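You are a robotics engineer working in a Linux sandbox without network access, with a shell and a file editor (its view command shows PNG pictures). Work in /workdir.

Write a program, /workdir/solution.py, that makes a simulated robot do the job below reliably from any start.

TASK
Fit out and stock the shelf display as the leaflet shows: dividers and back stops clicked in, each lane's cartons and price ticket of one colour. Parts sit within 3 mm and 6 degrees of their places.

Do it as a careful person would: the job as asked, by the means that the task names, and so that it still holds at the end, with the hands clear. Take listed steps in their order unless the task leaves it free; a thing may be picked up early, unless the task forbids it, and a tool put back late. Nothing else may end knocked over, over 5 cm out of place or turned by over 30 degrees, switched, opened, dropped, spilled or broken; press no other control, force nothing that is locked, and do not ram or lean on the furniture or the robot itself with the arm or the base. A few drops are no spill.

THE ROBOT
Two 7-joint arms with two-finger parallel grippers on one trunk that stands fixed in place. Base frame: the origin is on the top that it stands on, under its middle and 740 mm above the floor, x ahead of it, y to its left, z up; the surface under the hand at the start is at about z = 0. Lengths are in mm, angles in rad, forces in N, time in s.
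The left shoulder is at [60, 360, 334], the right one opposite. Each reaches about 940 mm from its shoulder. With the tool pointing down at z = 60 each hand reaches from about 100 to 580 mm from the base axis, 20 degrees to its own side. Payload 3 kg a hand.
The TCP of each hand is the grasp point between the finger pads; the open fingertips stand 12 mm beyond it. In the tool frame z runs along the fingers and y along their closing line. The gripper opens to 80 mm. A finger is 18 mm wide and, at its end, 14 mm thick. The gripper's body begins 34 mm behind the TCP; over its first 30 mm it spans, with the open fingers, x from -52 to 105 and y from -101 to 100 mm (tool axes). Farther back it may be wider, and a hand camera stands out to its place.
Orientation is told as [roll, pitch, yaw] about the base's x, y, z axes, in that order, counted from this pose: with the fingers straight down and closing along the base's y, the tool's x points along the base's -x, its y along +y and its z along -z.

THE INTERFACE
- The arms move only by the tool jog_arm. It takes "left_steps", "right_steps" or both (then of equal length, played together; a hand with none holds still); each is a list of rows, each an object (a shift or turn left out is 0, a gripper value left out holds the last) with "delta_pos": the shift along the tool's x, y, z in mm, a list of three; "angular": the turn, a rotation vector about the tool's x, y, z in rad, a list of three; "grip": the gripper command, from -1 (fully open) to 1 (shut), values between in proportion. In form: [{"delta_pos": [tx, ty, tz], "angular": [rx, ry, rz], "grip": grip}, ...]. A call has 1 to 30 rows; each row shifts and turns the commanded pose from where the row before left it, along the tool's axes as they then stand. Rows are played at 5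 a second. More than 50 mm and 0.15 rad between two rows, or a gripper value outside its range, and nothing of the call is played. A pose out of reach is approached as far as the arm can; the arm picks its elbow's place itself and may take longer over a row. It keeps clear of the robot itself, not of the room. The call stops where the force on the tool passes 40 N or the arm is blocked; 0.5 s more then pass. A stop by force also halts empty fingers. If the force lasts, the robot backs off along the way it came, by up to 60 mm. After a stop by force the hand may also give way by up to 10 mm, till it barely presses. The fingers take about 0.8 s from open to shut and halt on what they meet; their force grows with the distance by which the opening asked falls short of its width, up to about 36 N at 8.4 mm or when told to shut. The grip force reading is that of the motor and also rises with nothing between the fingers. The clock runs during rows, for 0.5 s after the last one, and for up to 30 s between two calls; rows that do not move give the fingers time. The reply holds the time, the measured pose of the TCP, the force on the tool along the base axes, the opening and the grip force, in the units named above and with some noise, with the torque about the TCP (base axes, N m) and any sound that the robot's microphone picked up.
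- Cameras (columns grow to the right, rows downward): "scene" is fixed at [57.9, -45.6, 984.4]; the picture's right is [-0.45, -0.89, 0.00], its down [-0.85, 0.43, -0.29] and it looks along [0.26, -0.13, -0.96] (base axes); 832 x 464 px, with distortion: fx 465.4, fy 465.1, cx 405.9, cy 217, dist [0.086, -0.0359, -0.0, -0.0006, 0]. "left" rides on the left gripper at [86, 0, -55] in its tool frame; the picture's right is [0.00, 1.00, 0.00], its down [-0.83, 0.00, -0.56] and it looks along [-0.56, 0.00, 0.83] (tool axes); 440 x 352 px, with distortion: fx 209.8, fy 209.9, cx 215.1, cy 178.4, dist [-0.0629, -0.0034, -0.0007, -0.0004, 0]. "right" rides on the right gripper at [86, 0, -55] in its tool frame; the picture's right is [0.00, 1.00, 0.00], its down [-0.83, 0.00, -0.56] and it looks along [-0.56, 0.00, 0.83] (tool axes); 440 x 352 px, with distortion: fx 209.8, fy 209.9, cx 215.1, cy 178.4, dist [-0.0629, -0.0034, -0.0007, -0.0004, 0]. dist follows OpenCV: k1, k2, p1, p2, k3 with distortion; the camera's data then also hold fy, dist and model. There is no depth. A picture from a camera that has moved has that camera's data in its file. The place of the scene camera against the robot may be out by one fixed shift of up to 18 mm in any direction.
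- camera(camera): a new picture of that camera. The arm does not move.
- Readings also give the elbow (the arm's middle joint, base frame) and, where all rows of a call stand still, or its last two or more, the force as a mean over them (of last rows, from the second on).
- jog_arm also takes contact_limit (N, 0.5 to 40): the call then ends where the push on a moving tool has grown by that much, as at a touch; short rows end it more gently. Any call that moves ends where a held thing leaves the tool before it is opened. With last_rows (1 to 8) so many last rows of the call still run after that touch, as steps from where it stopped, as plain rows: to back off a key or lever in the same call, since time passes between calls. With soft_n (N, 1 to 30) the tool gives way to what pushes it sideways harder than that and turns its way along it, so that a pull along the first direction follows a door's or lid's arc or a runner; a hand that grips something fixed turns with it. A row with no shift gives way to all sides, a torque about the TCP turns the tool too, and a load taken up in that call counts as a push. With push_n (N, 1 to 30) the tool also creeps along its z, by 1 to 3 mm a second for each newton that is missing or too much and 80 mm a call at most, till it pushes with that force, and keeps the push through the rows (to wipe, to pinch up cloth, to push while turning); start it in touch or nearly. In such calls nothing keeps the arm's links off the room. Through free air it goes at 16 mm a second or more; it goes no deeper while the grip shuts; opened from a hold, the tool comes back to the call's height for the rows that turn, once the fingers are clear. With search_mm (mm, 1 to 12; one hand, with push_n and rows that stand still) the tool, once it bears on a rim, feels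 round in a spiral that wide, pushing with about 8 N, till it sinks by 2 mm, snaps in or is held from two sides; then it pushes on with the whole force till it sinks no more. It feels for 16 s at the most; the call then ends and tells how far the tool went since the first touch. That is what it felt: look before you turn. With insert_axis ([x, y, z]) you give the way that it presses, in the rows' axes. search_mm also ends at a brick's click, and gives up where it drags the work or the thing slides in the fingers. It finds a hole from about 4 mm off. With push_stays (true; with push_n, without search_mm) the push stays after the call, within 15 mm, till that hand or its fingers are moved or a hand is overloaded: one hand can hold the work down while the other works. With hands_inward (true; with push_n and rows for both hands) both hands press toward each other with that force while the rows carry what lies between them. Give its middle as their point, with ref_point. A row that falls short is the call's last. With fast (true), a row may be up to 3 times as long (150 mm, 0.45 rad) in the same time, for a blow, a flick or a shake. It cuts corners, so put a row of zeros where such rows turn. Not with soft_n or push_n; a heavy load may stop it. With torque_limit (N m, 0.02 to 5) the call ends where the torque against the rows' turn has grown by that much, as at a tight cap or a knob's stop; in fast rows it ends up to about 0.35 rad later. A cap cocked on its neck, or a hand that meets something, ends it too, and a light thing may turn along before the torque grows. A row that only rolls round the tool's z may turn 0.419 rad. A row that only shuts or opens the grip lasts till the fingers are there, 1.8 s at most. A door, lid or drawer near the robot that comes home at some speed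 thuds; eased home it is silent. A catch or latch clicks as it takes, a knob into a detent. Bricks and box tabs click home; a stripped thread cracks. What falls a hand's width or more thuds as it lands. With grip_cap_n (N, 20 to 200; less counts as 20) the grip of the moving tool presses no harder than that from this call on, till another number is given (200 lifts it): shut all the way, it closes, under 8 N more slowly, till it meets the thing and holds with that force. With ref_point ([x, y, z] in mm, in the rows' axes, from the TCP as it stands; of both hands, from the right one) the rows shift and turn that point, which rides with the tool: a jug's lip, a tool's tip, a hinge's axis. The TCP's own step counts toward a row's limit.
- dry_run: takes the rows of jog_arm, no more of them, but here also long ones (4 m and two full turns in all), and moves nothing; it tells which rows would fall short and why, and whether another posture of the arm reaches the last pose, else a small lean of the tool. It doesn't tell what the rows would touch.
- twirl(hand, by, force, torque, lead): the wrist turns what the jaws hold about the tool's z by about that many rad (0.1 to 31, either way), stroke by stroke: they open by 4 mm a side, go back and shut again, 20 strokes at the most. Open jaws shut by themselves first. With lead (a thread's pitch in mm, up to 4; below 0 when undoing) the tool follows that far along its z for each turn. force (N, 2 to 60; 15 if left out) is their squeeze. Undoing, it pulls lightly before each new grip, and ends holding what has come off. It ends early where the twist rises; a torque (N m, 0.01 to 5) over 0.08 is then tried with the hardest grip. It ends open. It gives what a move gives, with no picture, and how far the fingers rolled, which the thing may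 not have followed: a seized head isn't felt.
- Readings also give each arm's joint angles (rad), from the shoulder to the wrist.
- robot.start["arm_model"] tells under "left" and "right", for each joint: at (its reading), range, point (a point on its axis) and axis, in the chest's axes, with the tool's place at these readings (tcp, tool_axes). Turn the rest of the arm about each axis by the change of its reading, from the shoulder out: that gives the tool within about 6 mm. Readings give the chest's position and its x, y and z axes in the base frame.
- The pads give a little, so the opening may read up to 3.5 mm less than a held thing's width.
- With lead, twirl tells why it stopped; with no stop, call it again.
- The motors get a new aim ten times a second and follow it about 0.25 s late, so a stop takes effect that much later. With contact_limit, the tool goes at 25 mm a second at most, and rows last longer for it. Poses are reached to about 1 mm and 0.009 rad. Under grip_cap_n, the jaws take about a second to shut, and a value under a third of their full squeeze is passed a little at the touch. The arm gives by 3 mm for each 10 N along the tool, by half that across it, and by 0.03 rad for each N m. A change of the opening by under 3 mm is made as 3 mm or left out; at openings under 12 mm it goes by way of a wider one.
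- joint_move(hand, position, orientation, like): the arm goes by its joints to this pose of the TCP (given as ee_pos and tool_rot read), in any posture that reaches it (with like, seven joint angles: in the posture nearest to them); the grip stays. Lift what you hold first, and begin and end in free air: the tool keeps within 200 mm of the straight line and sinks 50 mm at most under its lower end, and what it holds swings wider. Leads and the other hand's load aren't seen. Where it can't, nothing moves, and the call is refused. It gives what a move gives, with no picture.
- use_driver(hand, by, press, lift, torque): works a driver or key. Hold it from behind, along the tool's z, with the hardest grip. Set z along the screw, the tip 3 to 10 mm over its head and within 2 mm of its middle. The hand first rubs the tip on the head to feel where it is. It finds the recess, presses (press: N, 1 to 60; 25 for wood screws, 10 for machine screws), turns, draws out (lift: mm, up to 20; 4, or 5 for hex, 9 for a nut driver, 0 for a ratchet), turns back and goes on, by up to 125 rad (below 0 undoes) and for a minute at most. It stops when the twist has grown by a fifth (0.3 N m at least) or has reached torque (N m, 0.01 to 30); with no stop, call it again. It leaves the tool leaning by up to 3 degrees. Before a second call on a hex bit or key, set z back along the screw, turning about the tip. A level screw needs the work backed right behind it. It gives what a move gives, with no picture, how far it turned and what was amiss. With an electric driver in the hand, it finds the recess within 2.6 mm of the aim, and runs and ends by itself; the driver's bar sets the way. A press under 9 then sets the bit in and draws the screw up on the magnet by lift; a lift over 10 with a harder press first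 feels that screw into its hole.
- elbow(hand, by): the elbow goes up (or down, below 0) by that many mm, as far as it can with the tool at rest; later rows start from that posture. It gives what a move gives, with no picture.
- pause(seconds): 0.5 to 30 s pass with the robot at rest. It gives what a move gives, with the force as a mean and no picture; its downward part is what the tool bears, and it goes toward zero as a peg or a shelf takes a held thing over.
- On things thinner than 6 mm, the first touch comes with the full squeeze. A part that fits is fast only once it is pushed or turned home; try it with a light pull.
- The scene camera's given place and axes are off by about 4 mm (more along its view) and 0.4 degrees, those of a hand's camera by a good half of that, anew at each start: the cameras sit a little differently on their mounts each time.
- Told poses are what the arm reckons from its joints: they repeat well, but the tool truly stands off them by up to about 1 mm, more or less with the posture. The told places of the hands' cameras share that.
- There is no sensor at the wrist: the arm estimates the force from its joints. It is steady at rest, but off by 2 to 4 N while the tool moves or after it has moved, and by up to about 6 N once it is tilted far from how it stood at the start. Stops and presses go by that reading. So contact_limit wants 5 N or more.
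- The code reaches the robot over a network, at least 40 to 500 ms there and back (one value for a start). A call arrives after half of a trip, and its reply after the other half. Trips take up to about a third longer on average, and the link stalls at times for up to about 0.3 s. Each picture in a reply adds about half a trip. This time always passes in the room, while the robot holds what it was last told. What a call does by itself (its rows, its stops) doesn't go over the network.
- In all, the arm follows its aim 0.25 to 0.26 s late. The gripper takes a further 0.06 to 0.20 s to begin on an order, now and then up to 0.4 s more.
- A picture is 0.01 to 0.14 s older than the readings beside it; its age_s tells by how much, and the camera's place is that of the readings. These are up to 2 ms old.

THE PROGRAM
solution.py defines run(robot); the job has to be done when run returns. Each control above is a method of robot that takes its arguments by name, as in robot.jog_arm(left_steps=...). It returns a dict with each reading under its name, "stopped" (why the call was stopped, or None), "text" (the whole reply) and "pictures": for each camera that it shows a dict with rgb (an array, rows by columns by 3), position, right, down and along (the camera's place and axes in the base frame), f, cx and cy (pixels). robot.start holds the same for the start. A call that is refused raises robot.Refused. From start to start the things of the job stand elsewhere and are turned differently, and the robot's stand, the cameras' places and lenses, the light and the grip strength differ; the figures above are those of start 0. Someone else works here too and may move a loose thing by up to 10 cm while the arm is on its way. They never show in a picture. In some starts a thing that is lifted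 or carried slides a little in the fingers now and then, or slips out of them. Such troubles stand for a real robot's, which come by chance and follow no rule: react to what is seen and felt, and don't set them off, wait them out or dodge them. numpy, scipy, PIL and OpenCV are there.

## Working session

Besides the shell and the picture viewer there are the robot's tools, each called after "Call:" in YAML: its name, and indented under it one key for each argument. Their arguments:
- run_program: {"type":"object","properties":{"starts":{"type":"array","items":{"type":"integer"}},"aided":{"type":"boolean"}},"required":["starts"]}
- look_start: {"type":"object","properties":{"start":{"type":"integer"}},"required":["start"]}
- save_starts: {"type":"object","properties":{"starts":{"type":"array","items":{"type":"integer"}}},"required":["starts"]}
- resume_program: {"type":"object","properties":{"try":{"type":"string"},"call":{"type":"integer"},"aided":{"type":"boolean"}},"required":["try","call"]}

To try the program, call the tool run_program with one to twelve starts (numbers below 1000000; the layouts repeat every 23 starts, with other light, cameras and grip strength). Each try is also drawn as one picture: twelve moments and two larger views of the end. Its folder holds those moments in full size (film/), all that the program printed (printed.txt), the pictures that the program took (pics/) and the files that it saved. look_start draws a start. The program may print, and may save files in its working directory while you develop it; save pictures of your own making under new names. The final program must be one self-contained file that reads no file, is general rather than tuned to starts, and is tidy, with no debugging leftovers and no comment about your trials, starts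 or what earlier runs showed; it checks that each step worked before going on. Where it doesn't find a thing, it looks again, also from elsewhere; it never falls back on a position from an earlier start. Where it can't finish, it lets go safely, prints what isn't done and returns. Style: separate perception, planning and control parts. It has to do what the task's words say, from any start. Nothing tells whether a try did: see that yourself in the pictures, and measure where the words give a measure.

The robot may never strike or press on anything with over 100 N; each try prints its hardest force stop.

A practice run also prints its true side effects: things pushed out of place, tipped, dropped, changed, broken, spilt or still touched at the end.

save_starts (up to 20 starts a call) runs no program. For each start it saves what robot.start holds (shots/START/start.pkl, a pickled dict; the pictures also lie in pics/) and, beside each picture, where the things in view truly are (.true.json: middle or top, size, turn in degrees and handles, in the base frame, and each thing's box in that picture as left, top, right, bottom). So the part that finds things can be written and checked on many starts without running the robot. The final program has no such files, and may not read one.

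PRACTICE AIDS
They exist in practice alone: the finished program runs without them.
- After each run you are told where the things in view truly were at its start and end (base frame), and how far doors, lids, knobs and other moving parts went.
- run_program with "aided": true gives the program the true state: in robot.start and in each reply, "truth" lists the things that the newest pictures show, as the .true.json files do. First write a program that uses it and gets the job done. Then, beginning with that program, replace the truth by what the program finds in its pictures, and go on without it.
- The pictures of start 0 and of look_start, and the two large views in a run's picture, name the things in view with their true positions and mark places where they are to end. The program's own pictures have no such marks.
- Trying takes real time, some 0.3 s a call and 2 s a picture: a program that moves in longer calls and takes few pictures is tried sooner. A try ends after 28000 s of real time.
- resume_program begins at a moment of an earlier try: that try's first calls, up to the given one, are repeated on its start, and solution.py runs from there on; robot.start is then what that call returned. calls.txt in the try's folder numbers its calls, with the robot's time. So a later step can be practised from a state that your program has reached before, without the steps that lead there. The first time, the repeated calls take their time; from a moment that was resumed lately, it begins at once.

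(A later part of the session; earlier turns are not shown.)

```bash
cd /workdir; cat src/g_tasks.py src/g_grasps.py
```

```text
# =============================================================================
# PLANNING: what to do next
# =============================================================================

SHORT_DRAG, WIDEST_TURN = 43.0, 0.35  # a board stays well within 5 cm and 30 degrees of how it stood, if it can
WORTH_A_DRAG = 15.0
MOST_MOVES = 8  # of one part, before it is no longer moved just to get it into the open
FRICTION_LEVER = 0.71  # the mean lever of a plate's friction on the bench, as a share of half its diagonal
# The room that the palm needs round the base and round a ticket, and that which the base's cartons take from it.
ROOM_ROUND_BASE = Boxes.spanning((-202, 202, -25, 45, 84, 150), (-170, 170, -120, 120, 84, 150))
ROOM_ROUND_TICKET = Boxes.spanning((-103, 103, -25, 25, 0, 150))
STOCK = Boxes.spanning((-91, 91, -57, 15, 0, 150))


def next_carry(place, seats):
    """The next carry toward filling the seats: for the first seat that can be served, with the handiest part.

    What has fallen onto the base is taken off it first, even if its neighbours have to come out for that."""
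    for part in (part for part in place.riders(BASE) if not is_upright(part.pose)):
        beside = [other for other in place.parts if other.seat and other.kind is part.kind and not part.kind.clicks]
        if carry := carry_away(place, part) or clearing_carry(place, part, [part.middle()], carry_away, beside):
            return carry
    for seat in seats:
        best = None
        for part in place.candidates(seat):
            best = route(place, part, seat, best.cost if best else np.inf) or best
        if best:
            return best
    for seat in seats:
        for part in place.candidates(seat):
            points = [part.middle(), apply(place.base @ seat.pose, part.kind.middle)]
            if carry := clearing_carry(place, part, points, functools.partial(route, seat=seat)):
                return carry
    return None


def way_to_leave(place, hold):
    """A station and an access for a part as it is now held: its target if possible, else anywhere safe."""
    part, target, grasp = hold.part, hold.target, hold.true_grasp()
    may_try = hold.tries < 4 and not (part.kind is HEADER and hold.misses)  # a miss turns it unseen in the fingers

    def planned():
        where = place.boards[target.board] @ target.on_board if target.board else target.where
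        return [Station(place, part, where @ like, 0.0, target.seat, target.rim) for like in part.kind.likenesses
                if may_try and is_vacant(place, part, where)]

    def laid_down():
        poses = [pose(turn=rot_z(yaw) @ TOOL_DOWN) @ hold.pose for yaw in np.arange(8) * np.pi / 4]
        return [Station(place, part, shifted(where, (*spot, -part.kind.boxes.at(where).corners()[..., 2].min())))
                for spot in bench_spots(place, part, 3) for where in poses]

    def trial(station):
        _, (access,) = yield from accesses(station.cost, [(station, hold.hand, grasp, False)])
        yield station, access

    for stations in (planned, lambda: resting_stations(place, part) if hold.tries < 7 else [], laid_down):
        found = cheapest(map(trial, stations()), OUT_OF_REACH_COST)
        if found:
            return found
    return None


def carry_away(place, part, points=()):
    """A carry that puts a part down in the open as it is, well away from these points; a thin one goes into a clip."""
    source, clips = Station(place, part, part.pose), clip_stations(place, part) if is_upright(part.pose) else []
    spots = clips + bench_stations(place, part, part.pose, 4, points, UNSTEADY_COST * bool(clips))
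    return (best_carry(place, source, spots, 8.0) or best_carry(place, source, spots, more=source.rough_grasps())
            if part.moves < MOST_MOVES else None)


def rescue(place, seats):
    """A carry that gets a needed part out of a spot from which it has no way to its seat."""
    needed = (part for seat in seats for part in place.candidates(seat)
              if any(best_access(end, False) for end in seat_stations(place, part, seat)))
    for part in dict.fromkeys(needed):
        for plan in (functools.partial(carry_away, points=[part.middle()]), raking):
            if carry := plan(place, part) or clearing_carry(place, part, [part.middle()], plan):
                return carry
    return None


def raking(place, part):
    """A carry that draws a lying part along, with the fingertips on its top, to where it can be gripped or has more room."""
    def openness(where):
        return min(part.kind.boxes.at(where).gap(place.room()[1:] + FOOT_ROOM), 70.0)

    def room_on_the_way(body, end):
        return Boxes.joined(body.at(shifted(where, Z)) for where in spaced([part.pose, end], 10)).gap(around)

    def trial(end, hand, touch):
        yield touch.cost + end.cost + 2 * USUAL_COST
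        yield touch.cost + end.cost + USUAL_COST + float(source.least_cost(hand, touch, True))
        if room_on_the_way(hand_boxes(0).at(touch.tool), end.where) > 2.5:
            yield from direct_trial(source, end, hand, touch, False)

    source, around, ends = Station(place, part, part.pose), place.room()[1:] + place.things([part]) + FOOT_ROOM, []
    room = min(room_on_the_way(part.kind.boxes, part.pose), 3.0) - 2.0
    more = rough_grasps(part.kind, part.kind.rest_of(part.pose), place.room()[:1])
    for heading in np.arange(16) * np.pi / 8 if part.moves < MOST_MOVES and not is_upright(part.pose) else ():
        for length in (30, 60, 90, 130):
            end = shifted(part.pose, length * rot_z(heading) @ X)
            if room_on_the_way(part.kind.boxes, end) < room or apply(end, part.kind.middle)[0] < BENCH_FRONT + 70:
                break
            if access := best_access(Station(place, part, place.settled(part.kind, end)), True, 7.0, more):
                ends.append(Station(place, part, end, float(access.cost) + length / 100))
            elif openness(end) > openness(part.pose) + 2:
                ends.append(Station(place, part, end, float(16 - openness(end) / 10) + length / 100))
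    return cheapest(itertools.starmap(trial, itertools.product(ends, HANDS, touches(part))))


def clearing_carry(place, part, points, plan, seated=()):
    """A carry that takes a loose part, or one of `seated`, away from these points, so that there is a plan for a part."""
    def distance(other):
        return min(np.linalg.norm(other.middle() - point) for point in points)

    loose = [other for other in place.parts if other is not part and other.is_loose() and distance(other) < 190]
    near = sorted(loose, key=distance) + sorted((other for other in seated if distance(other) < 110), key=distance)
    if near and plan(place.without(near), part):
        culprits = (other for other in near if plan(place.without([other]), part))
        accomplices = (other for other in near if not plan(place.without(set(near) - {other}), part))
        for other in itertools.chain(culprits, accomplices, near[:len(loose)]):
            if carry := carry_away(place, other, points):
                return carry
    return None


def crampedness(place, board, where):
    """By how many mm the work on a board at this pose would lack room: at an arm's foot, or for the hand's palm."""
    def near_foot(spot, needed):
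        return max(needed - min(np.linalg.norm(spot[:2, 3] - SHOULDER[hand][:2]) for hand in HANDS), 0)

    def hemmed_in(room, around):
        return 2 * max(8 - room.gap(around), 0)

    if board is BASE:
        seats = [near_foot(where @ seat.pose, 230 if seat.pose[1, 3] < -30 else 205) for seat in place.open_seats(SEATS)]
        around = LEAFLET_BOXES.at(place.leaflet) + TRUNK
        return np.linalg.norm(seats) + hemmed_in(ROOM_ROUND_BASE.at(where), around)
    spots = [where @ inverse(place.boards[board]) @ part.pose for part in place.fixtures(board) if part.kind is TICKET]
    return np.linalg.norm([near_foot(spot, 180) + hemmed_in(ROOM_ROUND_TICKET.at(spot), STOCK.at(place.base))
                           for spot in spots])


def drawback(place, board, where):
    """What speaks against a pose of a board: lack of room, and how far it is from where it stood."""
    distance, angle = apart(place.homes[board], where)
    if distance > board.leeway or angle > WIDEST_TURN:
        return np.inf
    return crampedness(place, board, where) + 20 * angle + 0.5 * max(distance - SHORT_DRAG, 0)


def dragged(board, where, point, shift, steps=10):
    """The poses that a board slides through when one of its points is drawn along a straight line."""
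    poses, radius = [where], FRICTION_LEVER * np.linalg.norm(board.plate.half[0, :2])
    for _ in range(steps):
        lever = poses[-1][:3, :3] @ (point - board.plate.middle[0]) * (1, 1, 0)
        turn = np.cross(lever, shift / steps) / (radius ** 2 + lever @ lever)
        poses.append(moved(poses[-1], np.concatenate([shift / steps, turn]), apply(poses[-1], point)))
    return poses


def drag_options(place, board, limit):
    """Ways to slide a board that leave it less cramped, the best first: a grip, the poses, and the parts in the way."""
    start, riders = place.boards[board], place.riders(board)
    loose = [part for part in place.parts if not place.board_under(part.middle())]
    around = place.room()[1:] + place.things([board] + riders + loose)
    room = min(board.plate.at(start).gap(around), 6.0) - 0.5
    grips = [Station(place, Part(kind, kind.colours[0], start @ spot), start @ spot) for kind, spot in board.handles]
    options = []
    for grip in (grip for grip in grips if best_access(grip, True, 7.0)):
        for heading, length in itertools.product(np.arange(24) * np.pi / 12, range(13, int(board.leeway) + 20, 7)):
            poses = dragged(board, start, grip.on_board[:3, 3], length * rot_z(heading) @ X)
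            cost = drawback(place, board, poses[-1]) + 0.1 * length
            swept = Boxes.joined(board.plate.at(where) for where in poses[2::2])
            if cost < limit and swept.gap(around) > room:
                blockers = [part for part in loose if swept.gap(part.boxes()) < 8]
                options.append((cost + WORTH_A_DRAG * len(blockers), grip, poses, blockers))
    return [option[1:] for option in sorted(options, key=lambda option: option[0]) if option[0] < limit]


def boxes_in_a_ticket(place, board):
    """Whether a ticket on this board will be hard to take once the cartons stand on the base."""
    later = place.without([part for part in place.parts if part.kind is not TICKET])
    later.parts += [Part(CARTON, seat.colour(place.lanes), place.base @ seat.pose, seat) for seat in SEATS if seat.kind is CARTON]
    return any(part.kind is TICKET and not best_access(Station(later, part, part.pose), True, 5.0)
               for part in place.fixtures(board))


def drags(place, board, gain):
    """Carries that slide a board so as to gain this much, or that first clear its way, each with its outcome."""
    for grip, poses, blockers in drag_options(place, board, drawback(place, board, place.boards[board]) - gain)[:40]:
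        after = place.without(blockers).after_move(board, poses[-1])
        carry = best_carry(place, grip, [Station(after, grip.part, poses[-1] @ grip.on_board)], 12.0)
        if carry and not blockers:
            yield replace(carry, slide=poses), after
        elif carry and (carry := carry_away(place, blockers[0], apply(poses[-1], board.plate.corners()[0]))):
            yield carry, after


def early_drag(place):
    """A carry toward getting a cramped board into the open while it can still be gripped; None if none is called for."""
    cramped = (board for board, where in place.boards.items() if crampedness(place, board, where) > WORTH_A_DRAG
               and (board is BASE or boxes_in_a_ticket(place, board)))
    return next((carry for board in cramped for carry, _ in drags(place, board, WORTH_A_DRAG)), None)


def freeing_drag(place, seats):
    """A carry toward sliding a board to where one of the seats can be served."""
    cramped = (board for board, where in place.boards.items() if crampedness(place, board, where) > 0)
    return next((carry for board in cramped for carry, after in itertools.islice(drags(place, board, -WORTH_A_DRAG), 5)
                 if any(route(after, part, seat) for seat in seats for part in after.candidates(seat))), None)


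# =============================================================================
# PLANNING: grasps, and how a hand gets to a part or to its place
# =============================================================================

HEADROOM = 32.0  # how far a travelling hand or load stays above the parts
TAKING_PLAY, LEAST_PLAY = 2.5, 1.2  # between an open finger and a part: to take it, and at the very least
OUT_OF_REACH_COST = 20.0
TIP_ROOM = 0.7  # between the fingertips and what a flat part lies on
NUDGE = 1.2  # how far an opening finger may push a part in the next lane
# Ways up from a grasp: the heading from the line away from the shoulder, the length along it, and the tool's outward lean.
SLANTS = [(0, 0, 0), (0, 70, 0), (0, 60, -0.35), (0, 70, 0.35), (0, 100, -0.6), (0, 130, 0.6), (np.pi, 70, 0),
          *[(turn, length, lean) for length, lean in ((70, 0), (70, -0.4), (140, 0)) for turn in (1.3, -1.3)]]


@dataclass(eq=False)
class Grasp:
    """The tool's pose in a part's frame, the part's width there, and its `span` if it stands askew between the pads.

    Only a firm grasp puts a part into its seat."""
    tool: np.ndarray
    width: float
    span: float
    cost: float
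    firm: bool


def pinching_tool(tip, closing, along):
    return pose(np.array(tip) - FINGER_REACH * along, np.column_stack([np.cross(closing, along), closing, along]))


def pinches(kind, axis, width, tips, leans, cost=0.0, toward=-Z, skew=0.0, firm=True):
    """Grasps with the fingertips at these points, leaning about their closing line by some degrees from a direction.

    Those that leave the pads too little to hold, or bring the palm against the part, are left out."""
    found = []
    for tip, lean, closing in itertools.product(tips, np.radians(leans), (axis, -axis)):
        tool = pinching_tool(tip, closing, rot_of(lean * axis) @ toward)
        pads = [apply(tool, PAD_POINTS + side * (width / 2 - 0.5) * Y) for side in (-1, 1)]
        held = min((kind.boxes.distance(pad).min(1) < 0).sum() for pad in pads)
        if held >= 15 and PALM.at(tool).gap(kind.boxes) > 2:
            tool = pose(turn=rot_z(skew)) @ tool
            span = 2 * np.abs(kind.boxes.at(inverse(tool)).corners()[..., 1]).max() if skew else width
            found.append(Grasp(tool, width, span, cost + abs(lean) + 25 / held, firm))
    return found


def both_ways(*values):
    return sorted({side * value for value in values for side in (-1, 1)}, key=abs)


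def flat_pinches(kind, axis, width, spot, normal):
    """Grasps of a flat part's edges, for when it lies on either face."""
    depth = kind.size @ normal / 2 - TIP_ROOM
    return [grasp for side in (-1, 1) for grasp in
            pinches(kind, axis, width, [spot - side * depth * normal], [0], toward=-side * normal, firm=False)]


def divider_grasps(kind):
    """The farther from its middle a divider is pressed, the less surely it clicks."""
    leans = both_ways(0, 15, 30, 40)
    return (pinches(kind, X, 7, [(0, 7, 31)], leans) + pinches(kind, X, 7, [(0, 14, 31), (0, -4, 30)], leans, 0.6)
            + pinches(kind, X, 7, [(0, 21, 32), (0, -14, 27)], leans, 3.0) + pinches(kind, X, 7, [(0, 28, 33)], leans, 6.0)
            + pinches(kind, X, 7, [(0, 58, 34), (0, -45, 20)], both_ways(0, 10, 25), 1.0, firm=False)
            + flat_pinches(kind, Z, 50, np.array([0, 55, 25]), X))


def stop_grasps(kind):
    return (pinches(kind, Y, 4, [(0, -15, 42)], both_ways(0, 15, 30, 45))
            + pinches(kind, Y, 4, [(x, -15, 46) for x in (-9, 0, 9)], both_ways(0, 15, 30), 0.8)
            + pinches(kind, X, 36, [(0, y, 50) for y in (-20, -15, -10)], both_ways(0, 20), 1.0, firm=False)
            + pinches(kind, X, 36, [(0, y, 3) for y in (-4, 4, 9)], both_ways(0, 15, 30), toward=-Y, firm=False)
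            + pinches(kind, X, 36, [(0, -9.3, 7.7)], [45], 1.0, toward=-Y, firm=False)
            + pinches(kind, X, 36, [(0, -2, 9)], (50, 30, 10, -10, -30), toward=Y, firm=False)
            + pinches(kind, Z, 6, [(x, 5, 3) for x in (-12.5, 12.5)], both_ways(0, 15, 30, 45), 0.8, toward=-Y, firm=False)
            + [grasp for side in (-1, 1) for axis, width, y, z in ((Z, 6, 7, 3), (Y, 4, -15, 48)) for grasp in
               pinches(kind, axis, width, [(6 * side, y, z)], both_ways(0, 15), toward=-side * X, firm=False)])


def fence_grasps(kind):
    leans = both_ways(0, 8, 15, 30, 45)
    return (pinches(kind, Y, 3, [(0, 0, 21), (0, 0, 27)], leans)
            + pinches(kind, Y, 3, [(x, 0, 25) for x in (-13, 13)], leans, 0.6)
            + pinches(kind, X, 44, [(0, 0, 24)], leans)
            + pinches(kind, X, 44, [(0, y, 30) for y in (-5, 0, 5)], leans, 0.4)
            + flat_pinches(kind, X, 44, np.array([0, 0, 10]), Y))


def carton_grasps(kind):
    leans = both_ways(0, 8, 15, 30, 45, 60)
    return (pinches(kind, X, 50, [(0, 0, 54)], leans) + pinches(kind, X, 50, [(0, 0, 61)], leans, 0.2)
            + pinches(kind, X, 50, [(0, 0, 67)], leans, 0.6) + pinches(kind, X, 50, [(0, 0, 72.7)], leans, 1.0)
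            + pinches(kind, X, 50, [(0, y, z) for y, z in ((-8, 68), (8, 68), (-9, 75), (9, 75))], leans, 1.2)
            + pinches(kind, Y, 34, [(0, 0, 62)], leans, 0.2) + pinches(kind, Y, 34, [(0, 0, 69)], leans, 0.8)
            + pinches(kind, Y, 34, [(x, 0, 64) for x in (-15, 15)], leans, 0.7))


def ticket_grasps(kind):
    leans = both_ways(0, 4, 8, 14, 22, 30, 40, 50, 58)
    return (pinches(kind, X, 48, [(0, 0, 16), (0, 0, 22)], leans)
            + pinches(kind, X, 48, [(0, y, z) for y in (-4, 4) for z in (17, 22)], leans, 0.5)
            + pinches(kind, Y, 3, [(0, 0, 16)], both_ways(0, 15, 30))
            + flat_pinches(kind, X, 48, np.array([0, 0, 6]), Y))


def clip_grasps(kind):
    return pinches(kind, Y, 10, [(0, 0, 1.5)], [0]) + pinches(kind, X, 26, [(0, 0, 1.5)], [0], 0.3)


GRASPS = {DIVIDER: divider_grasps(DIVIDER), STOP: stop_grasps(STOP), FENCE: fence_grasps(FENCE),
          CARTON: carton_grasps(CARTON), TICKET: ticket_grasps(TICKET),
          HEADER: pinches(HEADER, Y, 4, [(0, 0, 106)], both_ways(0, 15, 30)),
          **{kind: pinches(kind, Y, kind.size[1], [(0, 0, max(1.5, kind.size[2] - 14))], [0]) for kind, _ in BASE.handles},
          **{kind: clip_grasps(kind) for kind, _ in TRAY.handles}}


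def rough_grasps(kind, where, around, play=TAKING_PLAY):
    """Grasps that go by how a part happens to lie, some as deep as the fingers get; they free it from a tight spot."""
    def deepest(top, lean):
        along, fingers, depth = rot_of(np.radians(lean) * axis) @ toward, finger_boxes(width + 2 * play), 0.0
        for more in 13 / 2 ** np.arange(6):
            tool = pinching_tool(top + (depth + more) * toward + TIP_ROOM * down, axis, along)
            depth += more * (fingers.at(tool).gap(around) > 0)
        return depth

    down, around, found = -where[2, :3], around.at(inverse(where)), []
    around = around[around.distance(kind.middle) < kind.size.max() / 2 + 60]
    points = np.vstack([kind.skin[0], *kind.boxes.corners()]) - kind.middle
    for axis, width in zip(np.eye(3), kind.size):
        if width < FULL_OPENING - 10 and abs(axis @ down) < 0.85:
            toward = unit(down - (axis @ down) * axis)
            across = np.cross(axis, toward)
            for share, lean in itertools.product(both_ways(0, 0.3, 0.6, 0.9), both_ways(0, 12, 25, 40, 55)):
                aside = share * (points @ across).max()
                level = (points @ toward)[np.abs(points @ across - aside) < 9].min(initial=(points @ toward).max())
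                top = kind.middle + level * toward + aside * across
                tips = [top + depth * toward for depth in np.unique(np.minimum((7, 14, 26), deepest(top, lean))) if depth]
                found += pinches(kind, axis, width, tips, [lean], 1 + abs(share), toward, firm=False)
    return found + (skew_grasps(kind) if kind is CARTON and is_upright(where) else [])


@functools.cache
def skew_grasps(kind):
    """Grasps of a standing block's opposite corners, which may turn it square; the pads have to reach past both."""
    found = []
    for axis, width, skews in ((X, 50, (10, 20, 28, 31, 34)), (Y, 34, (10, 20, 24, 26, 27, 28, 29, 30))):
        for skew, lean in itertools.product(both_ways(*skews), both_ways(25, 45, 50, 55)):
            needed = (0.3 if axis is X else 0.8) * max(abs(skew) - 20, 0)
            for depth in np.arange(needed, -1, -1.6):
                tip = 54 * Z + depth * np.sign(lean) * np.cross(Z, axis)
                found += pinches(kind, axis, width, [tip], [lean], 2.5 + abs(skew) / 60 + 0.6 * (needed - depth),
                                 skew=np.radians(skew), firm=False)
    return found


def touches(part):
    """Grasps of no width, in which the shut fingers bear on a part's body: on its middle, or toward one of its edges."""
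    body, found = part.boxes(), []
    *sides, top = (body.axes[0] * body.half[0]).T[np.abs(body.axes[0][2]).argsort()]
    spots = [(0.0, top)] + list(itertools.product(both_ways(0.7), sides))
    for (share, side), yaw, lean in itertools.product(spots, np.arange(12) * np.pi / 6, both_ways(0, 0.3, 0.45, 0.6, 0.85)):
        spot = body.middle[0] + np.sign(top[2]) * top + share * side
        tool = pose(spot, rot_z(yaw) @ rot_y(lean) @ TOOL_DOWN) @ pose((9 * np.sign(lean), 0, -FINGER_REACH))
        if hand_boxes(0).at(shifted(tool, 6 * Z)).gap(body) > 0.5:
            found.append(Grasp(inverse(part.pose) @ tool, 0, 0, abs(lean) + 2 * abs(share), False))
    return found


@dataclass
class Access:
    """How a hand gets down to a grasp: tool poses from over the `height` on, and postures for the first of them."""
    hand: str
    grasp: Grasp
    opening: float
    height: float
    tools: list
    joints: np.ndarray
    costs: np.ndarray

    @property
    def cost(self):
        return self.costs[0]


class Station:
    """A pose at which a part can be taken or left, with what stands round it.

    `rim` is the height of the socket or clip there, and `cost` that of the part's further way."""

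    def __init__(self, place, part, where, cost=0.0, seat=None, rim=0.0):
        self.part, self.where, self.cost, self.seat, self.rim = part, where, cost, seat, rim
        self.board = place.board_under(apply(where, part.kind.middle))
        self.on_board = inverse(place.boards[self.board]) @ where if self.board else None
        self.room = place.room()
        self.fine = self.room + place.things([part]) + FOOT_ROOM
        beside = [other for other in place.parts if other.seat and other.kind is part.kind and not part.kind.clicks]
        self.snug = (self.room + place.things([part] + beside) + FOOT_ROOM
                     + Boxes.joined(other.boxes() for other in beside).grown(-NUDGE * X))
        self.coarse = self.room + place.things([part], fine=False)
        self.spaces = {hand: Space(hand, self.coarse, PARKED) for hand in HANDS}
        self.failures = Counter(hand for hand, spot in place.out_of_reach if np.linalg.norm(spot - where[:3, 3]) < 20)
        self.play = LEAST_PLAY if self.board is BASE and where is part.pose and part in place.parts else TAKING_PLAY
        self.finger_room = functools.cache(self._finger_room)
        self.postures = functools.cache(self._postures)
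        self.access = functools.cache(self._access)

    def rough_grasps(self, most=160):
        """A fair choice of the rough grasps that a hand can get to here."""
        found = np.random.default_rng(0).permutation(rough_grasps(self.part.kind, self.where, self.snug, self.play))
        return list(itertools.islice((grasp for grasp in found
                                      if any(self.least_cost(hand, grasp, True) < np.inf for hand in HANDS)), most))

    def fits(self, grasp, taking):
        return (grasp.firm or not self.seat) and self.finger_room(grasp)[0] >= grasp.span + 2 * self.play * taking

    def _finger_room(self, grasp):
        """The widest useful opening that fits there, and what the tightness costs."""
        tool = self.where @ grasp.tool
        palm_room = PALM.at(tool).gap(self.fine) if tool[2, 2] < -0.45 else 0
        if palm_room > 2:
            tool = tool if grasp.firm else shifted(tool, Z)
            for play, room in ((7, 1.5), (5, 1.5), (3.5, 1.5), (TAKING_PLAY, 1), (1.6, 0), (LEAST_PLAY, 0)):
                opening = min(grasp.span + 2 * play, FULL_OPENING)
                nudges = play == LEAST_PLAY
                if finger_boxes(opening).at(tool).gap(self.snug if nudges else self.fine) > room:
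                    return opening, 1.0 / play + nudges + 1.5 * np.exp(-palm_room / 4)
        return 0.0, np.inf

    def _postures(self, hand, grasp):
        return self.spaces[hand].rated_postures([self.where @ grasp.tool], near_work=True)

    def least_cost(self, hand, grasp, taking):
        """A cost that the access with this hand and grasp will not fall below."""
        if not self.fits(grasp, taking):
            return np.inf
        tightness = self.finger_room(grasp)[1]
        return tightness + self.postures(hand, grasp)[1].min(initial=np.inf) + OUT_OF_REACH_COST * self.failures[hand]

    def _ways_up(self, hand, grasp, opening):
        """Chains of tool poses: straight up, or else slanting off, as near the arm's own foot or at full stretch."""
        tool = self.where @ grasp.tool
        body = hand_boxes(opening) + self.part.kind.boxes.at(inverse(grasp.tool))
        outward = unit((tool[:3, 3] - SHOULDER[hand]) * (1, 1, 0))
        for (turn, length, lean), height in itertools.product(SLANTS, (TALLEST_PART, TALLEST_LOOSE)):
            top = moved(tool, np.concatenate([length * rot_z(turn) @ outward, lean * np.cross(Z, outward)]))
            top = shifted(top, (height + HEADROOM - body.at(top).corners()[..., 2].min()) * Z)
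            lows = [[shifted(tool, low * Z)] for low in (35, 55, 85) if low < top[2, 3] - tool[2, 3]]
            detour = 0.003 * length + abs(lean) + 0.8 * (height < TALLEST_PART)
            yield height, [[tool, *low, top] for low in (lows if length else [[]])], detour

    def _is_free(self, tools, grasp, opening):
        load = self.part.kind.boxes.at(inverse(grasp.tool))
        for tool in spaced(tools, 15)[1:]:
            aside = np.linalg.norm(tool[:2, 3] - tools[0][:2, 3]) > 1
            if (PALM.at(tool).gap(self.fine) < 2 + 3 * aside
                    or finger_boxes(opening).at(tool).gap(self.snug) < 4 * aside
                    or load.at(tool).gap(self.coarse if aside else self.room) < 1 + 5 * aside):
                return False
        return hand_boxes(opening).at(tools[-1]).gap(self.fine) > 15

    def _access(self, hand, grasp):
        opening, tightness = self.finger_room(grasp)
        start, least = self.postures(hand, grasp)
        found, extra = [], tightness + OUT_OF_REACH_COST * self.failures[hand]
        for height, chains, detour in self._ways_up(hand, grasp, opening):
            for tools in chains:
                joints, costs = self.spaces[hand].rated_postures(spaced(tools, 50), near_work=True, start=start[:30:2])
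                if not len(joints):
                    break
                if self._is_free(tools, grasp, opening):
                    found.append(Access(hand, grasp, opening, height, tools[::-1], joints, costs + extra + detour))
                    break
            if found and (found[-1].cost < least[0] + extra + 1.2 or len(found) > 2):
                break
        return min(found, key=lambda access: access.cost, default=None)
```

```bash
cd /workdir; cat > /tmp/a.py <<'E'
exec(open('dev/load.py').read())
def caught(kind,side):
    a=np.arcsin(kind.rim/(kind.size[0]-3))
    return pose((side*(2+kind.size[2]*a/2),0,kind.size[0]*np.sin(a)/2),rot_y(-side*a))
for run,a,b in [((44,63),492,500),((43,55),415,428),((43,53),520,533),((39,28),398,411),((44,67),495,506),((38,26),800,815),((38,29),925,932),((38,40),770,781),((44,70),860,868)]:
    R=Run(run); V=[R.view(c) for c in R.calls(a,b)[-3:]]; W=R.place(b); w=Watch(W); w.locate_board(BASE,V,8.0)
    for p in W.parts:
        if p.seat and p.kind is (TICKET if b>700 else FENCE):
            n=w.locate(p,V,1.5); F=[w.locate(p,V,2.5,False,caught(p.kind,s)) for s in(-1,1)]
            r=w.review(p,V)
            print(run,p.name,round(n.match,2),n.seen,*[(round(f.match,2),f.seen,D(inverse(p.pose)@f.pose).round(1)[[0,1,5]]) for f in F],'rev',round(r.match,2),round(r.tint,2))
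E
time python3 /tmp/a.py | sed 's/np.float64//g; s/array//g'
```

```text
(44, 63) fence 0.71 260 ((0.52), 276, ([-7.7, -0.2,  1.2])) ((0.56), 264, ([ 8.5, -0.2, -1.8])) rev 0.71 0.0
(44, 63) fence 0.51 260 ((0.63), 262, ([-7.9,  0.3,  0.6])) ((0.45), 273, ([ 6.8,  0.6, -0.5])) rev 0.51 0.0
(44, 63) fence 0.56 266 ((0.65), 253, ([-7.4,  0.8, -0. ])) ((0.45), 271, ([ 6.8,  0.6, -1.3])) rev 0.56 0.0
(43, 55) fence 0.78 261 ((0.57), 273, ([-7.8,  0.5,  0.1])) ((0.63), 263, ([ 8.2,  0.1, -2.5])) rev 0.78 0.0
(43, 55) fence 0.75 260 ((0.58), 266, ([-7.7, -0.4,  1.4])) ((0.59), 276, ([ 8.1, -0.5, -1.5])) rev 0.75 0.0
(43, 55) fence 0.56 267 ((0.74), 270, ([-7. ,  0.8, -0.5])) ((0.52), 271, ([ 6.3,  0.7, -1.8])) rev 0.56 0.0
(43, 53) fence 0.65 261 ((0.5), 265, ([-8.4,  0.4, -1.6])) ((0.48), 276, ([7.7, 0.3, 0.8])) rev 0.65 0.0
(43, 53) fence 0.66 262 ((0.47), 276, ([-8. ,  0.5, -1.3])) ((0.5), 267, ([7.6, 0.4, 0.8])) rev 0.66 0.0
(43, 53) fence 0.6 268 ((0.47), 256, ([-8. ,  0. , -0.9])) ((0.46), 257, ([ 7.1, -0.3, -0. ])) rev 0.6 0.0
(39, 28) fence 0.61 259 ((0.5), 264, ([-7.8, -0.1, -2. ])) ((0.44), 271, ([ 8.4, -1.1, -0.6])) rev 0.61 0.0
(39, 28) fence 0.63 262 ((0.47), 275, ([-8.2, -0. ,  0.5])) ((0.5), 269, ([7.2, 0.3, 1.3])) rev 0.63 0.0
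(39, 28) fence 0.65 266 ((0.44), 274, ([-7. ,  0.3, -0. ])) ((0.47), 257, ([8. , 0.3, 0.2])) rev 0.65 0.0
(44, 67) fence 0.64 262 ((0.46), 275, ([-7.8,  0. ,  0.6])) ((0.51), 263, ([ 8.2, -0. , -1.3])) rev 0.64 0.0
(44, 67) fence 0.61 261 ((0.46), 275, ([-7.9,  0.1, -0.8])) ((0.51), 265, ([7.7, 0.1, 1.6])) rev 0.61 0.0
(44, 67) fence 0.62 267 ((0.46), 259, ([-6.8, -0.2,  0.3])) ((0.47), 257, ([ 8. , -0.4, -1. ])) rev 0.62 0.0
(38, 26) blue ticket 0.46 215 ((0.33), 226, ([-3. , -0.7, -1.5])) ((0.34), 217, ([ 3.6, -1.9, -2.4])) rev 0.46 1.0
(38, 26) green ticket 0.51 195 ((0.38), 230, ([-4.2, -0.4,  0.2])) ((0.36), 216, ([ 4.4, -0.7, -1.2])) rev 0.51 1.0
(38, 26) orange ticket 0.37 228 ((0.29), 256, ([-3.9,  0.4, -1.6])) ((0.29), 236, ([ 4. , -1.4, -2.8])) rev 0.37 0.48
(38, 29) green ticket 0.53 204 ((0.37), 236, ([-4. ,  0.5,  0.5])) ((0.34), 228, ([3.2, 0.9, 1. ])) rev 0.53 1.0
(38, 29) orange ticket 0.37 213 ((0.29), 260, ([-3.9,  0.1, -0.5])) ((0.31), 243, ([ 3.2, -1.5, -2.9])) rev 0.37 1.0
(38, 29) blue ticket 0.52 204 ((0.35), 231, ([-3.1,  0.6, -0.5])) ((0.36), 234, ([ 3.9,  0.5, -0.4])) rev 0.52 1.0
(38, 40) blue ticket 0.5 207 ((0.33), 215, ([-3.9, -1.3, -0.4])) ((0.4), 210, ([ 3.8, -2.3, -2.2])) rev 0.5 1.0
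(38, 40) green ticket 0.51 215 ((0.32), 239, ([-3.8, -0.7,  0.8])) ((0.38), 239, ([ 3.5, -0.4,  0.8])) rev 0.51 1.0
(38, 40) orange ticket 0.4 218 ((0.29), 250, ([-3.3, -1.1, -0.8])) ((0.31), 237, ([ 4.1, -1.4, -2.7])) rev 0.4 0.51
(44, 70) blue ticket 0.68 121 ((0.63), 122, ([-2. ,  0.3,  0. ])) ((0.66), 121, ([ 4.5,  0.3, -0.1])) rev 0.68 1.0
(44, 70) green ticket 0.64 121 ((0.58), 147, ([-2.1,  0.6, -2.4])) ((0.62), 121, ([ 4.4, -0.2, -0.6])) rev 0.64 1.0
(44, 70) orange ticket 0.38 106 ((0.4), 118, ([-3.9,  2.8, -0.5])) ((0.43), 118, ([ 4.2,  2.8, -0.6])) rev 0.38 0.37
real	1m0.086s
user	1m0.213s
sys	0m0.579s
```

```bash
cd /workdir; W=170 dev/tx.sh 44 60 275 380 | grep -v "  base\|rack\|tray" | cut -c1-170; cat > /tmp/a.py <<'E'
exec(open('dev/load.py').read())
R=Run((44,60)); W=R.place(373)
p=[p for p in W.parts if p.kind is FENCE and not is_upright(p.pose)][0]
print(D(inverse(W.base)@p.pose),P(W.base)); print(apply(inverse(W.base),p.boxes().corners()[0]).round(1))
cs=R.calls(292,373)[-9:]
ims=[cropat(R.view(c),p.middle(),r=70,sc=3,trs=[Traces(R.view(c),p.edges.at(p.pose),W.things([p])+p.boxes(),3)],text=c) for c in cs]
save(ims,3)
E
python3 /tmp/a.py
```

```text
 275 501.4 CARRY fence [268.4 -219.3 8 -91.3 0.] -> [223.3 -125 7 10.4 0.] seat cost 1.2
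 take left c0.5 w3 o17.0 tip[0 0 21.] lean0 n2 h140 q[0.9 0.4 0.3 1.9 -0.1 0.9 -0.3]
 leave left c0.6 w3 o17.0 tip[0 0 21.] lean0 n2 h140 q[1 0.1 0.2 2.3 -0 0.7 1.4]
 279 506.0 locate5 fence [268.4 -219.3] [0.4 0.4 0 0 0 0.] m0.75 n79 t0.0 v1 
 279 506.0 locate5 fence [268.4 -219.3] [0.4 0.4 0 0 0 0.] m0.75 n79 t0.0 v1 
 281 512.6 locate3 fence [268.7 -219.7] [-0.3 0.3 0 0 0 0.] m0.89 n79 t0.0 v1 
 281 512.6 locate3 fence [268.7 -219.7] [-0.1 0.2 0 0 0 -0.] m0.81 n158 t0.0 v2 
 285 517.7 shut 2.3 33.6 [-0.1 1.4 -1.1] 
 289 525.8 SETBACK the left arm was stopped (left hand): the held thing left the tool; the commanded pose is now the measured one
 289 525.8 SETBACK the fence slipped out of the fingers
 289 525.8 LOOK AGAIN [260 -203 204.] ['fence']
 311 566.5 UPDATE 3 [260 -203 204.]
 311 566.5 base [-0.3 0.5 -0.2 0 0 0.1] m0.72 n4333
 311 566.5 CHANGED fence [216.7 -91.7 8.8 -169 73.] 
 311 566.5 CARRY fence [266.8 -294.8 8 -91.4 0.] -> [352.8 -100.8 7 10.4 0.] seat cost 2.0
 take left c1.5 w3 o17.0 tip[0 0 21.] lean0 n2 h140 q[0.8 0.6 0.6 1.6 -0.4 1 -0.1]
 leave left c0.4 w3 o17.0 tip[0 0 21.] lean0 n2 h140 q[0.8 0.2 0.2 2.2 -0.1 0.8 1.2]
 318 598.0 locate5 fence [266.8 -294.8] [0.3 0.4 0 0 0 0.2] m0.85 n64 t0.0 v1 
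 318 598.0 locate5 fence [266.8 -294.8] [0.3 0.4 0 0 0 0.2] m0.85 n64 t0.0 v1 
 320 605.2 locate3 fence [267.1 -295.1] [-0.5 0.2 0 0 0 -0.] m0.88 n79 t0.0 v1 
 320 605.2 locate3 fence [267.1 -295.1] [-0 0.1 0 0 0 0.] m0.83 n158 t0.0 v2 
 324 610.1 shut 2.3 33.5 [0.3 -0.5 -0.5] 
 331 620.7 held [0.1 0.4 0.2 0 -0 0.1] [0.61, 0.44, 0.26, 0.61] 
 331 620.7 base [0.2 -0.2 0.1 0 0 0.1] m0.69 n1377
 333 628.3 held [-0.1 0.1 -0.2 -0.1 -0.3 0.] [0.88, 0.71, 0.65, 0.88] 
 333 628.3 base [-0.1 -0.1 0.2 0 0 -0.] m0.72 n685
 336 631.6 ins [0.7 -0.5 11.8] [-0.7 -1.7 -0.6] 
 337 633.9 ins [0.7 -0.3 -0.5] [0.6 0 0.] row 8 (left hand): touch 
 341 637.1 review fence* [353.1 -100.9] [0.1 -0.3 0 0 0 0.1] m0.87 n57 t0.0 v1 
 343 642.2 CARRY fence [265.1 -369.9 8 -91.1 0.] -> [288.2 -113 7 -169.5 0.] seat cost 3.7
 take left c0.8 w44 o58.0 tip[0 0 30.] lean15 n2 h140 q[0.8 1 0.8 1 -0.4 1.4 -1.7]
 leave left c0.9 w44 o47.2 tip[0 0 30.] lean15 n2 h140 q[0.7 0.3 0.5 2.1 -0.2 1.1 -3.3]
 348 651.9 locate5 fence [265.1 -369.9] [0.5 0.6 0 0 0 -0.2] m0.69 n85 t0.0 v1 
 348 651.9 locate5 fence [265.1 -369.9] [0.5 0.6 0 0 0 -0.2] m0.69 n85 t0.0 v1 
 350 658.8 locate3 fence [265.7 -370.4] [-0.7 -0.7 0 0 0 0.6] m0.60 n84 t0.0 v1 
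 350 658.8 locate3 fence [265.7 -370.4] [-0.1 -0.3 0 0 0 0.] m0.60 n168 t0.0 v2 
 354 663.9 shut 42.9 33.6 [-1.2 -0.5 -1.2] 
 361 674.8 held [-0 0.3 -0.3 -0 0.3 -0.] [0.75, 0.35, 0.27, 0.75] 
 361 674.8 base [-0.1 -0.3 -0 0 0 -0.1] m0.77 n1834
 363 682.9 held [0.1 0.1 -0.1 -0 0.1 -0.] [0.79, 0.28, 0.26, 0.8] 
 363 682.9 base [0.1 -0.4 0.5 0 0 -0.] m0.73 n820
 366 686.2 ins [-0.6 0 11.3] [0.2 0.4 -1.3] 
 367 688.6 ins [-0.2 0.4 -0.4] [0.8 0.4 -1.] row 9 (left hand): touch 
 371 692.1 review fence* [288.1 -113.6] [-0.2 -0.2 0 0 0 -0.] m0.89 n72 t0.0 v1 
 373 697.4 SEARCH []
[ -66.22  -30.46    8.8    -1.17  106.99 -144.49] [276.6 -50.7   0.   10.4   0. ]
[[-44.2 -29.8  10.1]
 [-43.7 -66.1  21.1]
 [-44.2 -30.7   7.2]
 [-43.7 -67.   18.3]
 [-88.2 -30.3  10.4]
 [-87.7 -66.6  21.5]
 [-88.2 -31.1   7.5]
 [-87.7 -67.5  18.6]]
```

View /tmp/v.png

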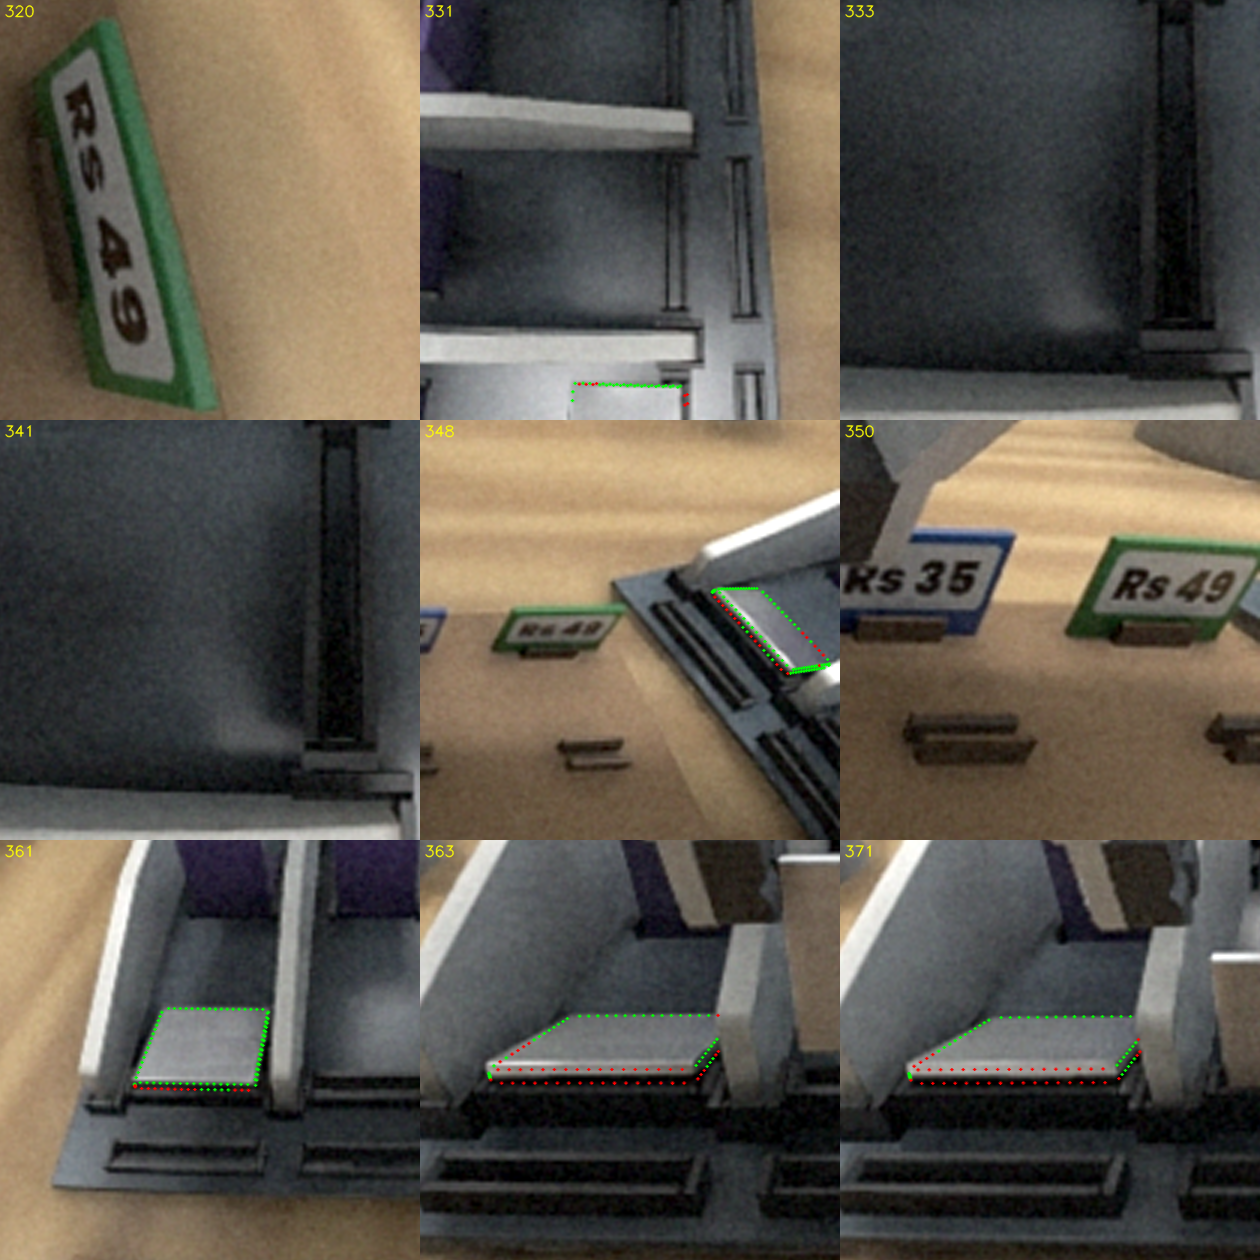

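```bash
cd /workdir; cat > dev/slips.py <<'E'
exec(open('/workdir/dev/load.py').read())
import re,collections
N=collections.Counter(); S=collections.Counter()
for d in sorted(glob.glob('/workdir/runs/0*')):
    n=int(d.split('/')[-1][:3])
    if n<int(sys.argv[1]) or n in (33,34,35,36,37): continue
    try: L=open(d+'/trace.txt').read().split('\n'); st=pickle.load(open(d+'/states.pkl','rb'))
    except Exception: continue
    left=sum('Not done' in l for l in L)
    for i,l in enumerate(L):
        m=re.search(r'CARRY (?:blue |green |orange )?(divider|back stop|fence|carton|ticket|header) ',l)
        if m: N[m[1]]+=1
        m=re.search(r'^\s*(\d+).*SETBACK the (.*) slipped',l)
        if m:
            k=m[2].replace('blue ','').replace('green ','').replace('orange ',''); S[k]+=1
            at=next((re.search(r'\[(.*?)\]',x)[1] for x in L[i:i+6] if 'LOOK AGAIN' in x),'')
            ch=None
            for x in L[i:]:
                if 'CARRY' in x: break
                if 'CHANGED '+m[2] in x: ch=x
            out='not found'
            if ch:
                v=np.array([float(t) for t in re.search(r'\[(.*?)\]',ch)[1].split()])
                try: B=placeof(st[max(c for c in st if c<=int(ch.split()[0]))]).base; b=apply(inverse(B),v[:3]).round()
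                except Exception: b=np.full(3,999)
                out=f"{'BASE '+str(b) if abs(b[0])<120 and abs(b[1])<105 else 'elsewhere z%.0f'%v[2]} tilt {v[4]:.0f}"
            print(k,d.split('/')[-1],m[1],'h',at.split()[-1:] ,out,'LEFT %d'%left if left else '')
print(N,S)
E
python3 dev/slips.py 30 | sort | cut -c1-110
```

```text
Counter({'carton': 447, 'divider': 337, 'ticket': 269, 'back stop': 263, 'fence': 217, 'header': 73}) Counter(
back stop 031_start2 229 h ['61.'] elsewhere z25 tilt 90 LEFT 1
back stop 031_start8 247 h ['31.'] elsewhere z25 tilt 90 
back stop 032_start21 227 h ['126.'] elsewhere z8 tilt 0 LEFT 1
back stop 038_start23 168 h ['92.'] elsewhere z33 tilt 90 LEFT 1
back stop 038_start23 236 h ['220.'] elsewhere z17 tilt 90 LEFT 1
back stop 042_start127 262 h ['82.'] elsewhere z25 tilt 90 
back stop 042_start43 337 h ['101.'] elsewhere z8 tilt 0 
back stop 043_start53 166 h ['145.'] BASE [-66.  34.   7.] tilt 0 
back stop 044_start64 240 h ['209.'] elsewhere z25 tilt 90 
carton 031_start2 425 h ['217.'] elsewhere z17 tilt 90 LEFT 1
carton 031_start2 632 h ['72.'] elsewhere z0 tilt 0 LEFT 1
carton 032_start14 389 h ['126.'] elsewhere z17 tilt 90 
carton 032_start5 817 h ['220.'] elsewhere z25 tilt 90 
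carton 032_start5 908 h ['331.'] elsewhere z17 tilt 90 
carton 032_start8 701 h ['133.'] elsewhere z0 tilt 0 
carton 038_start32 480 h ['132.'] elsewhere z0 tilt 0 
carton 038_start34 465 h ['102.'] elsewhere z25 tilt 90 
carton 039_start30 517 h ['222.'] elsewhere z25 tilt 90 
carton 039_start30 741 h ['132.'] elsewhere z0 tilt 0 
carton 039_start31 452 h ['64.'] elsewhere z0 tilt 0 
carton 039_start38 637 h ['78.'] elsewhere z17 tilt 90 
carton 039_start38 658 h ['95.'] elsewhere z17 tilt 90 
carton 039_start38 68 h ['293.'] elsewhere z17 tilt 90 
carton 042_start104 643 h ['218.'] elsewhere z17 tilt 90 LEFT 1
carton 042_start104 796 h ['46.'] elsewhere z0 tilt 0 LEFT 1
carton 042_start42 801 h ['247.'] elsewhere z25 tilt 90 LEFT 1
carton 042_start43 733 h ['261.'] elsewhere z19 tilt 85 
carton 042_start43 765 h ['114.'] elsewhere z18 tilt 85 
carton 042_start47 563 h ['217.'] elsewhere z0 tilt 0 
carton 042_start47 669 h ['340.'] elsewhere z25 tilt 90 
carton 042_start49 512 h ['131.'] elsewhere z0 tilt 0 
carton 043_start52 490 h ['265.'] elsewhere z17 tilt 90 LEFT 1
carton 043_start55 706 h ['133.'] elsewhere z0 tilt 0 
carton 044_start60 563 h ['46.'] elsewhere z0 tilt 0 LEFT 2
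divider 031_start12 104 h ['118.'] elsewhere z8 tilt 0 
divider 031_start12 165 h ['208.'] BASE [ 77. -58.  35.] tilt 96 
divider 031_start5 64 h ['226.'] BASE [20. 26. 20.] tilt 82 
divider 032_start5 64 h ['225.'] BASE [10. 18. 16.] tilt 95 
divider 032_start8 89 h ['86.'] elsewhere z8 tilt 0 
divider 039_start30 132 h ['121.'] elsewhere z8 tilt 0 
divider 040_start41 141 h ['240.'] elsewhere z11 tilt 3 
divider 040_start41 191 h ['190.'] BASE [99.  0.  7.] tilt 0 
divider 042_start104 136 h ['243.'] BASE [38.  2. 22.] tilt 94 LEFT 1
divider 042_start104 41 h ['228.'] elsewhere z15 tilt 100 LEFT 1
divider 042_start43 133 h ['175.'] BASE [-33.   0.   7.] tilt 0 
divider 042_start44 38 h ['99.'] elsewhere z8 tilt 0 LEFT 2
divider 043_start52 155 h ['121.'] elsewhere z8 tilt 0 LEFT 1
divider 043_start52 42 h ['244.'] BASE [-99.  -0.   7.] tilt 0 LEFT 1
divider 043_start52 95 h ['121.'] elsewhere z8 tilt 0 LEFT 1
divider 043_start54 93 h ['197.'] BASE [-33.   0.   7.] tilt 0 
divider 044_start62 66 h ['154.'] BASE [-99.  -1.  22.] tilt 94 
divider 044_start63 62 h ['121.'] elsewhere z8 tilt 0 
divider 044_start70 110 h ['188.'] BASE [33.  1.  7.] tilt 0 
fence 032_start21 335 h ['89.'] not found LEFT 1
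fence 032_start5 530 h ['375.'] elsewhere z2 tilt 90 
fence 038_start26 836 h ['221.'] BASE [-66. -55.   9.] tilt 9 LEFT 1
fence 038_start29 327 h ['70.'] elsewhere z8 tilt 0 
fence 039_start38 400 h ['104.'] elsewhere z8 tilt 13 
fence 039_start41 301 h ['78.'] elsewhere z8 tilt 0 
fence 042_start49 374 h ['75.'] elsewhere z8 tilt 0 
fence 044_start60 289 h ['204.'] BASE [-66. -30.   9.] tilt 73 LEFT 2
fence 044_start63 403 h ['50.'] elsewhere z8 tilt 0 
fence 044_start75 326 h ['115.'] elsewhere z8 tilt 0 
header 038_start26 766 h ['111.'] elsewhere z8 tilt 0 LEFT 1
header 040_start41 324 h ['277.'] elsewhere z7 tilt 82 
header 041_start41 106 h ['250.'] BASE [49.  5. 18.] tilt 83 
header 042_start44 816 h ['198.'] BASE [ -5. 102.   2.] tilt 60 LEFT 2
header 043_start52 961 h ['159.'] elsewhere z8 tilt 0 LEFT 1
ticket 032_start15 709 h ['121.'] BASE [ 66. -87.   7.] tilt 0 
ticket 032_start15 744 h ['62.'] BASE [ 84. -84.  11.] tilt 3 
ticket 032_start15 876 h ['156.'] elsewhere z2 tilt 90 
ticket 032_start21 882 h ['101.'] elsewhere z6 tilt 12 LEFT 1
ticket 032_start5 1170 h ['113.'] BASE [-67. -65.  10.] tilt 80 
ticket 038_start23 843 h ['176.'] BASE [-66. -92.  14.] tilt 76 LEFT 1
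ticket 038_start29 691 h ['292.'] elsewhere z11 tilt 100 
ticket 039_start31 845 h ['35.'] BASE [  0. -84.  35.] tilt 177 
ticket 042_start44 707 h ['112.'] elsewhere z10 tilt 106 LEFT 2
ticket 042_start47 894 h ['160.'] BASE [  4. -96.   9.] tilt 103 
ticket 042_start47 985 h ['92.'] elsewhere z2 tilt 90 
ticket 043_start52 824 h ['102.'] elsewhere z8 tilt 13 LEFT 1
ticket 043_start52 860 h ['238.'] elsewhere z13 tilt 95 LEFT 1
ticket 043_start53 807 h ['76.'] elsewhere z8 tilt 13 
ticket 044_start63 800 h ['100.'] elsewhere z12 tilt 103 
ticket 044_start70 809 h ['141.'] BASE [ 66. -88.   7.] tilt 0 
```

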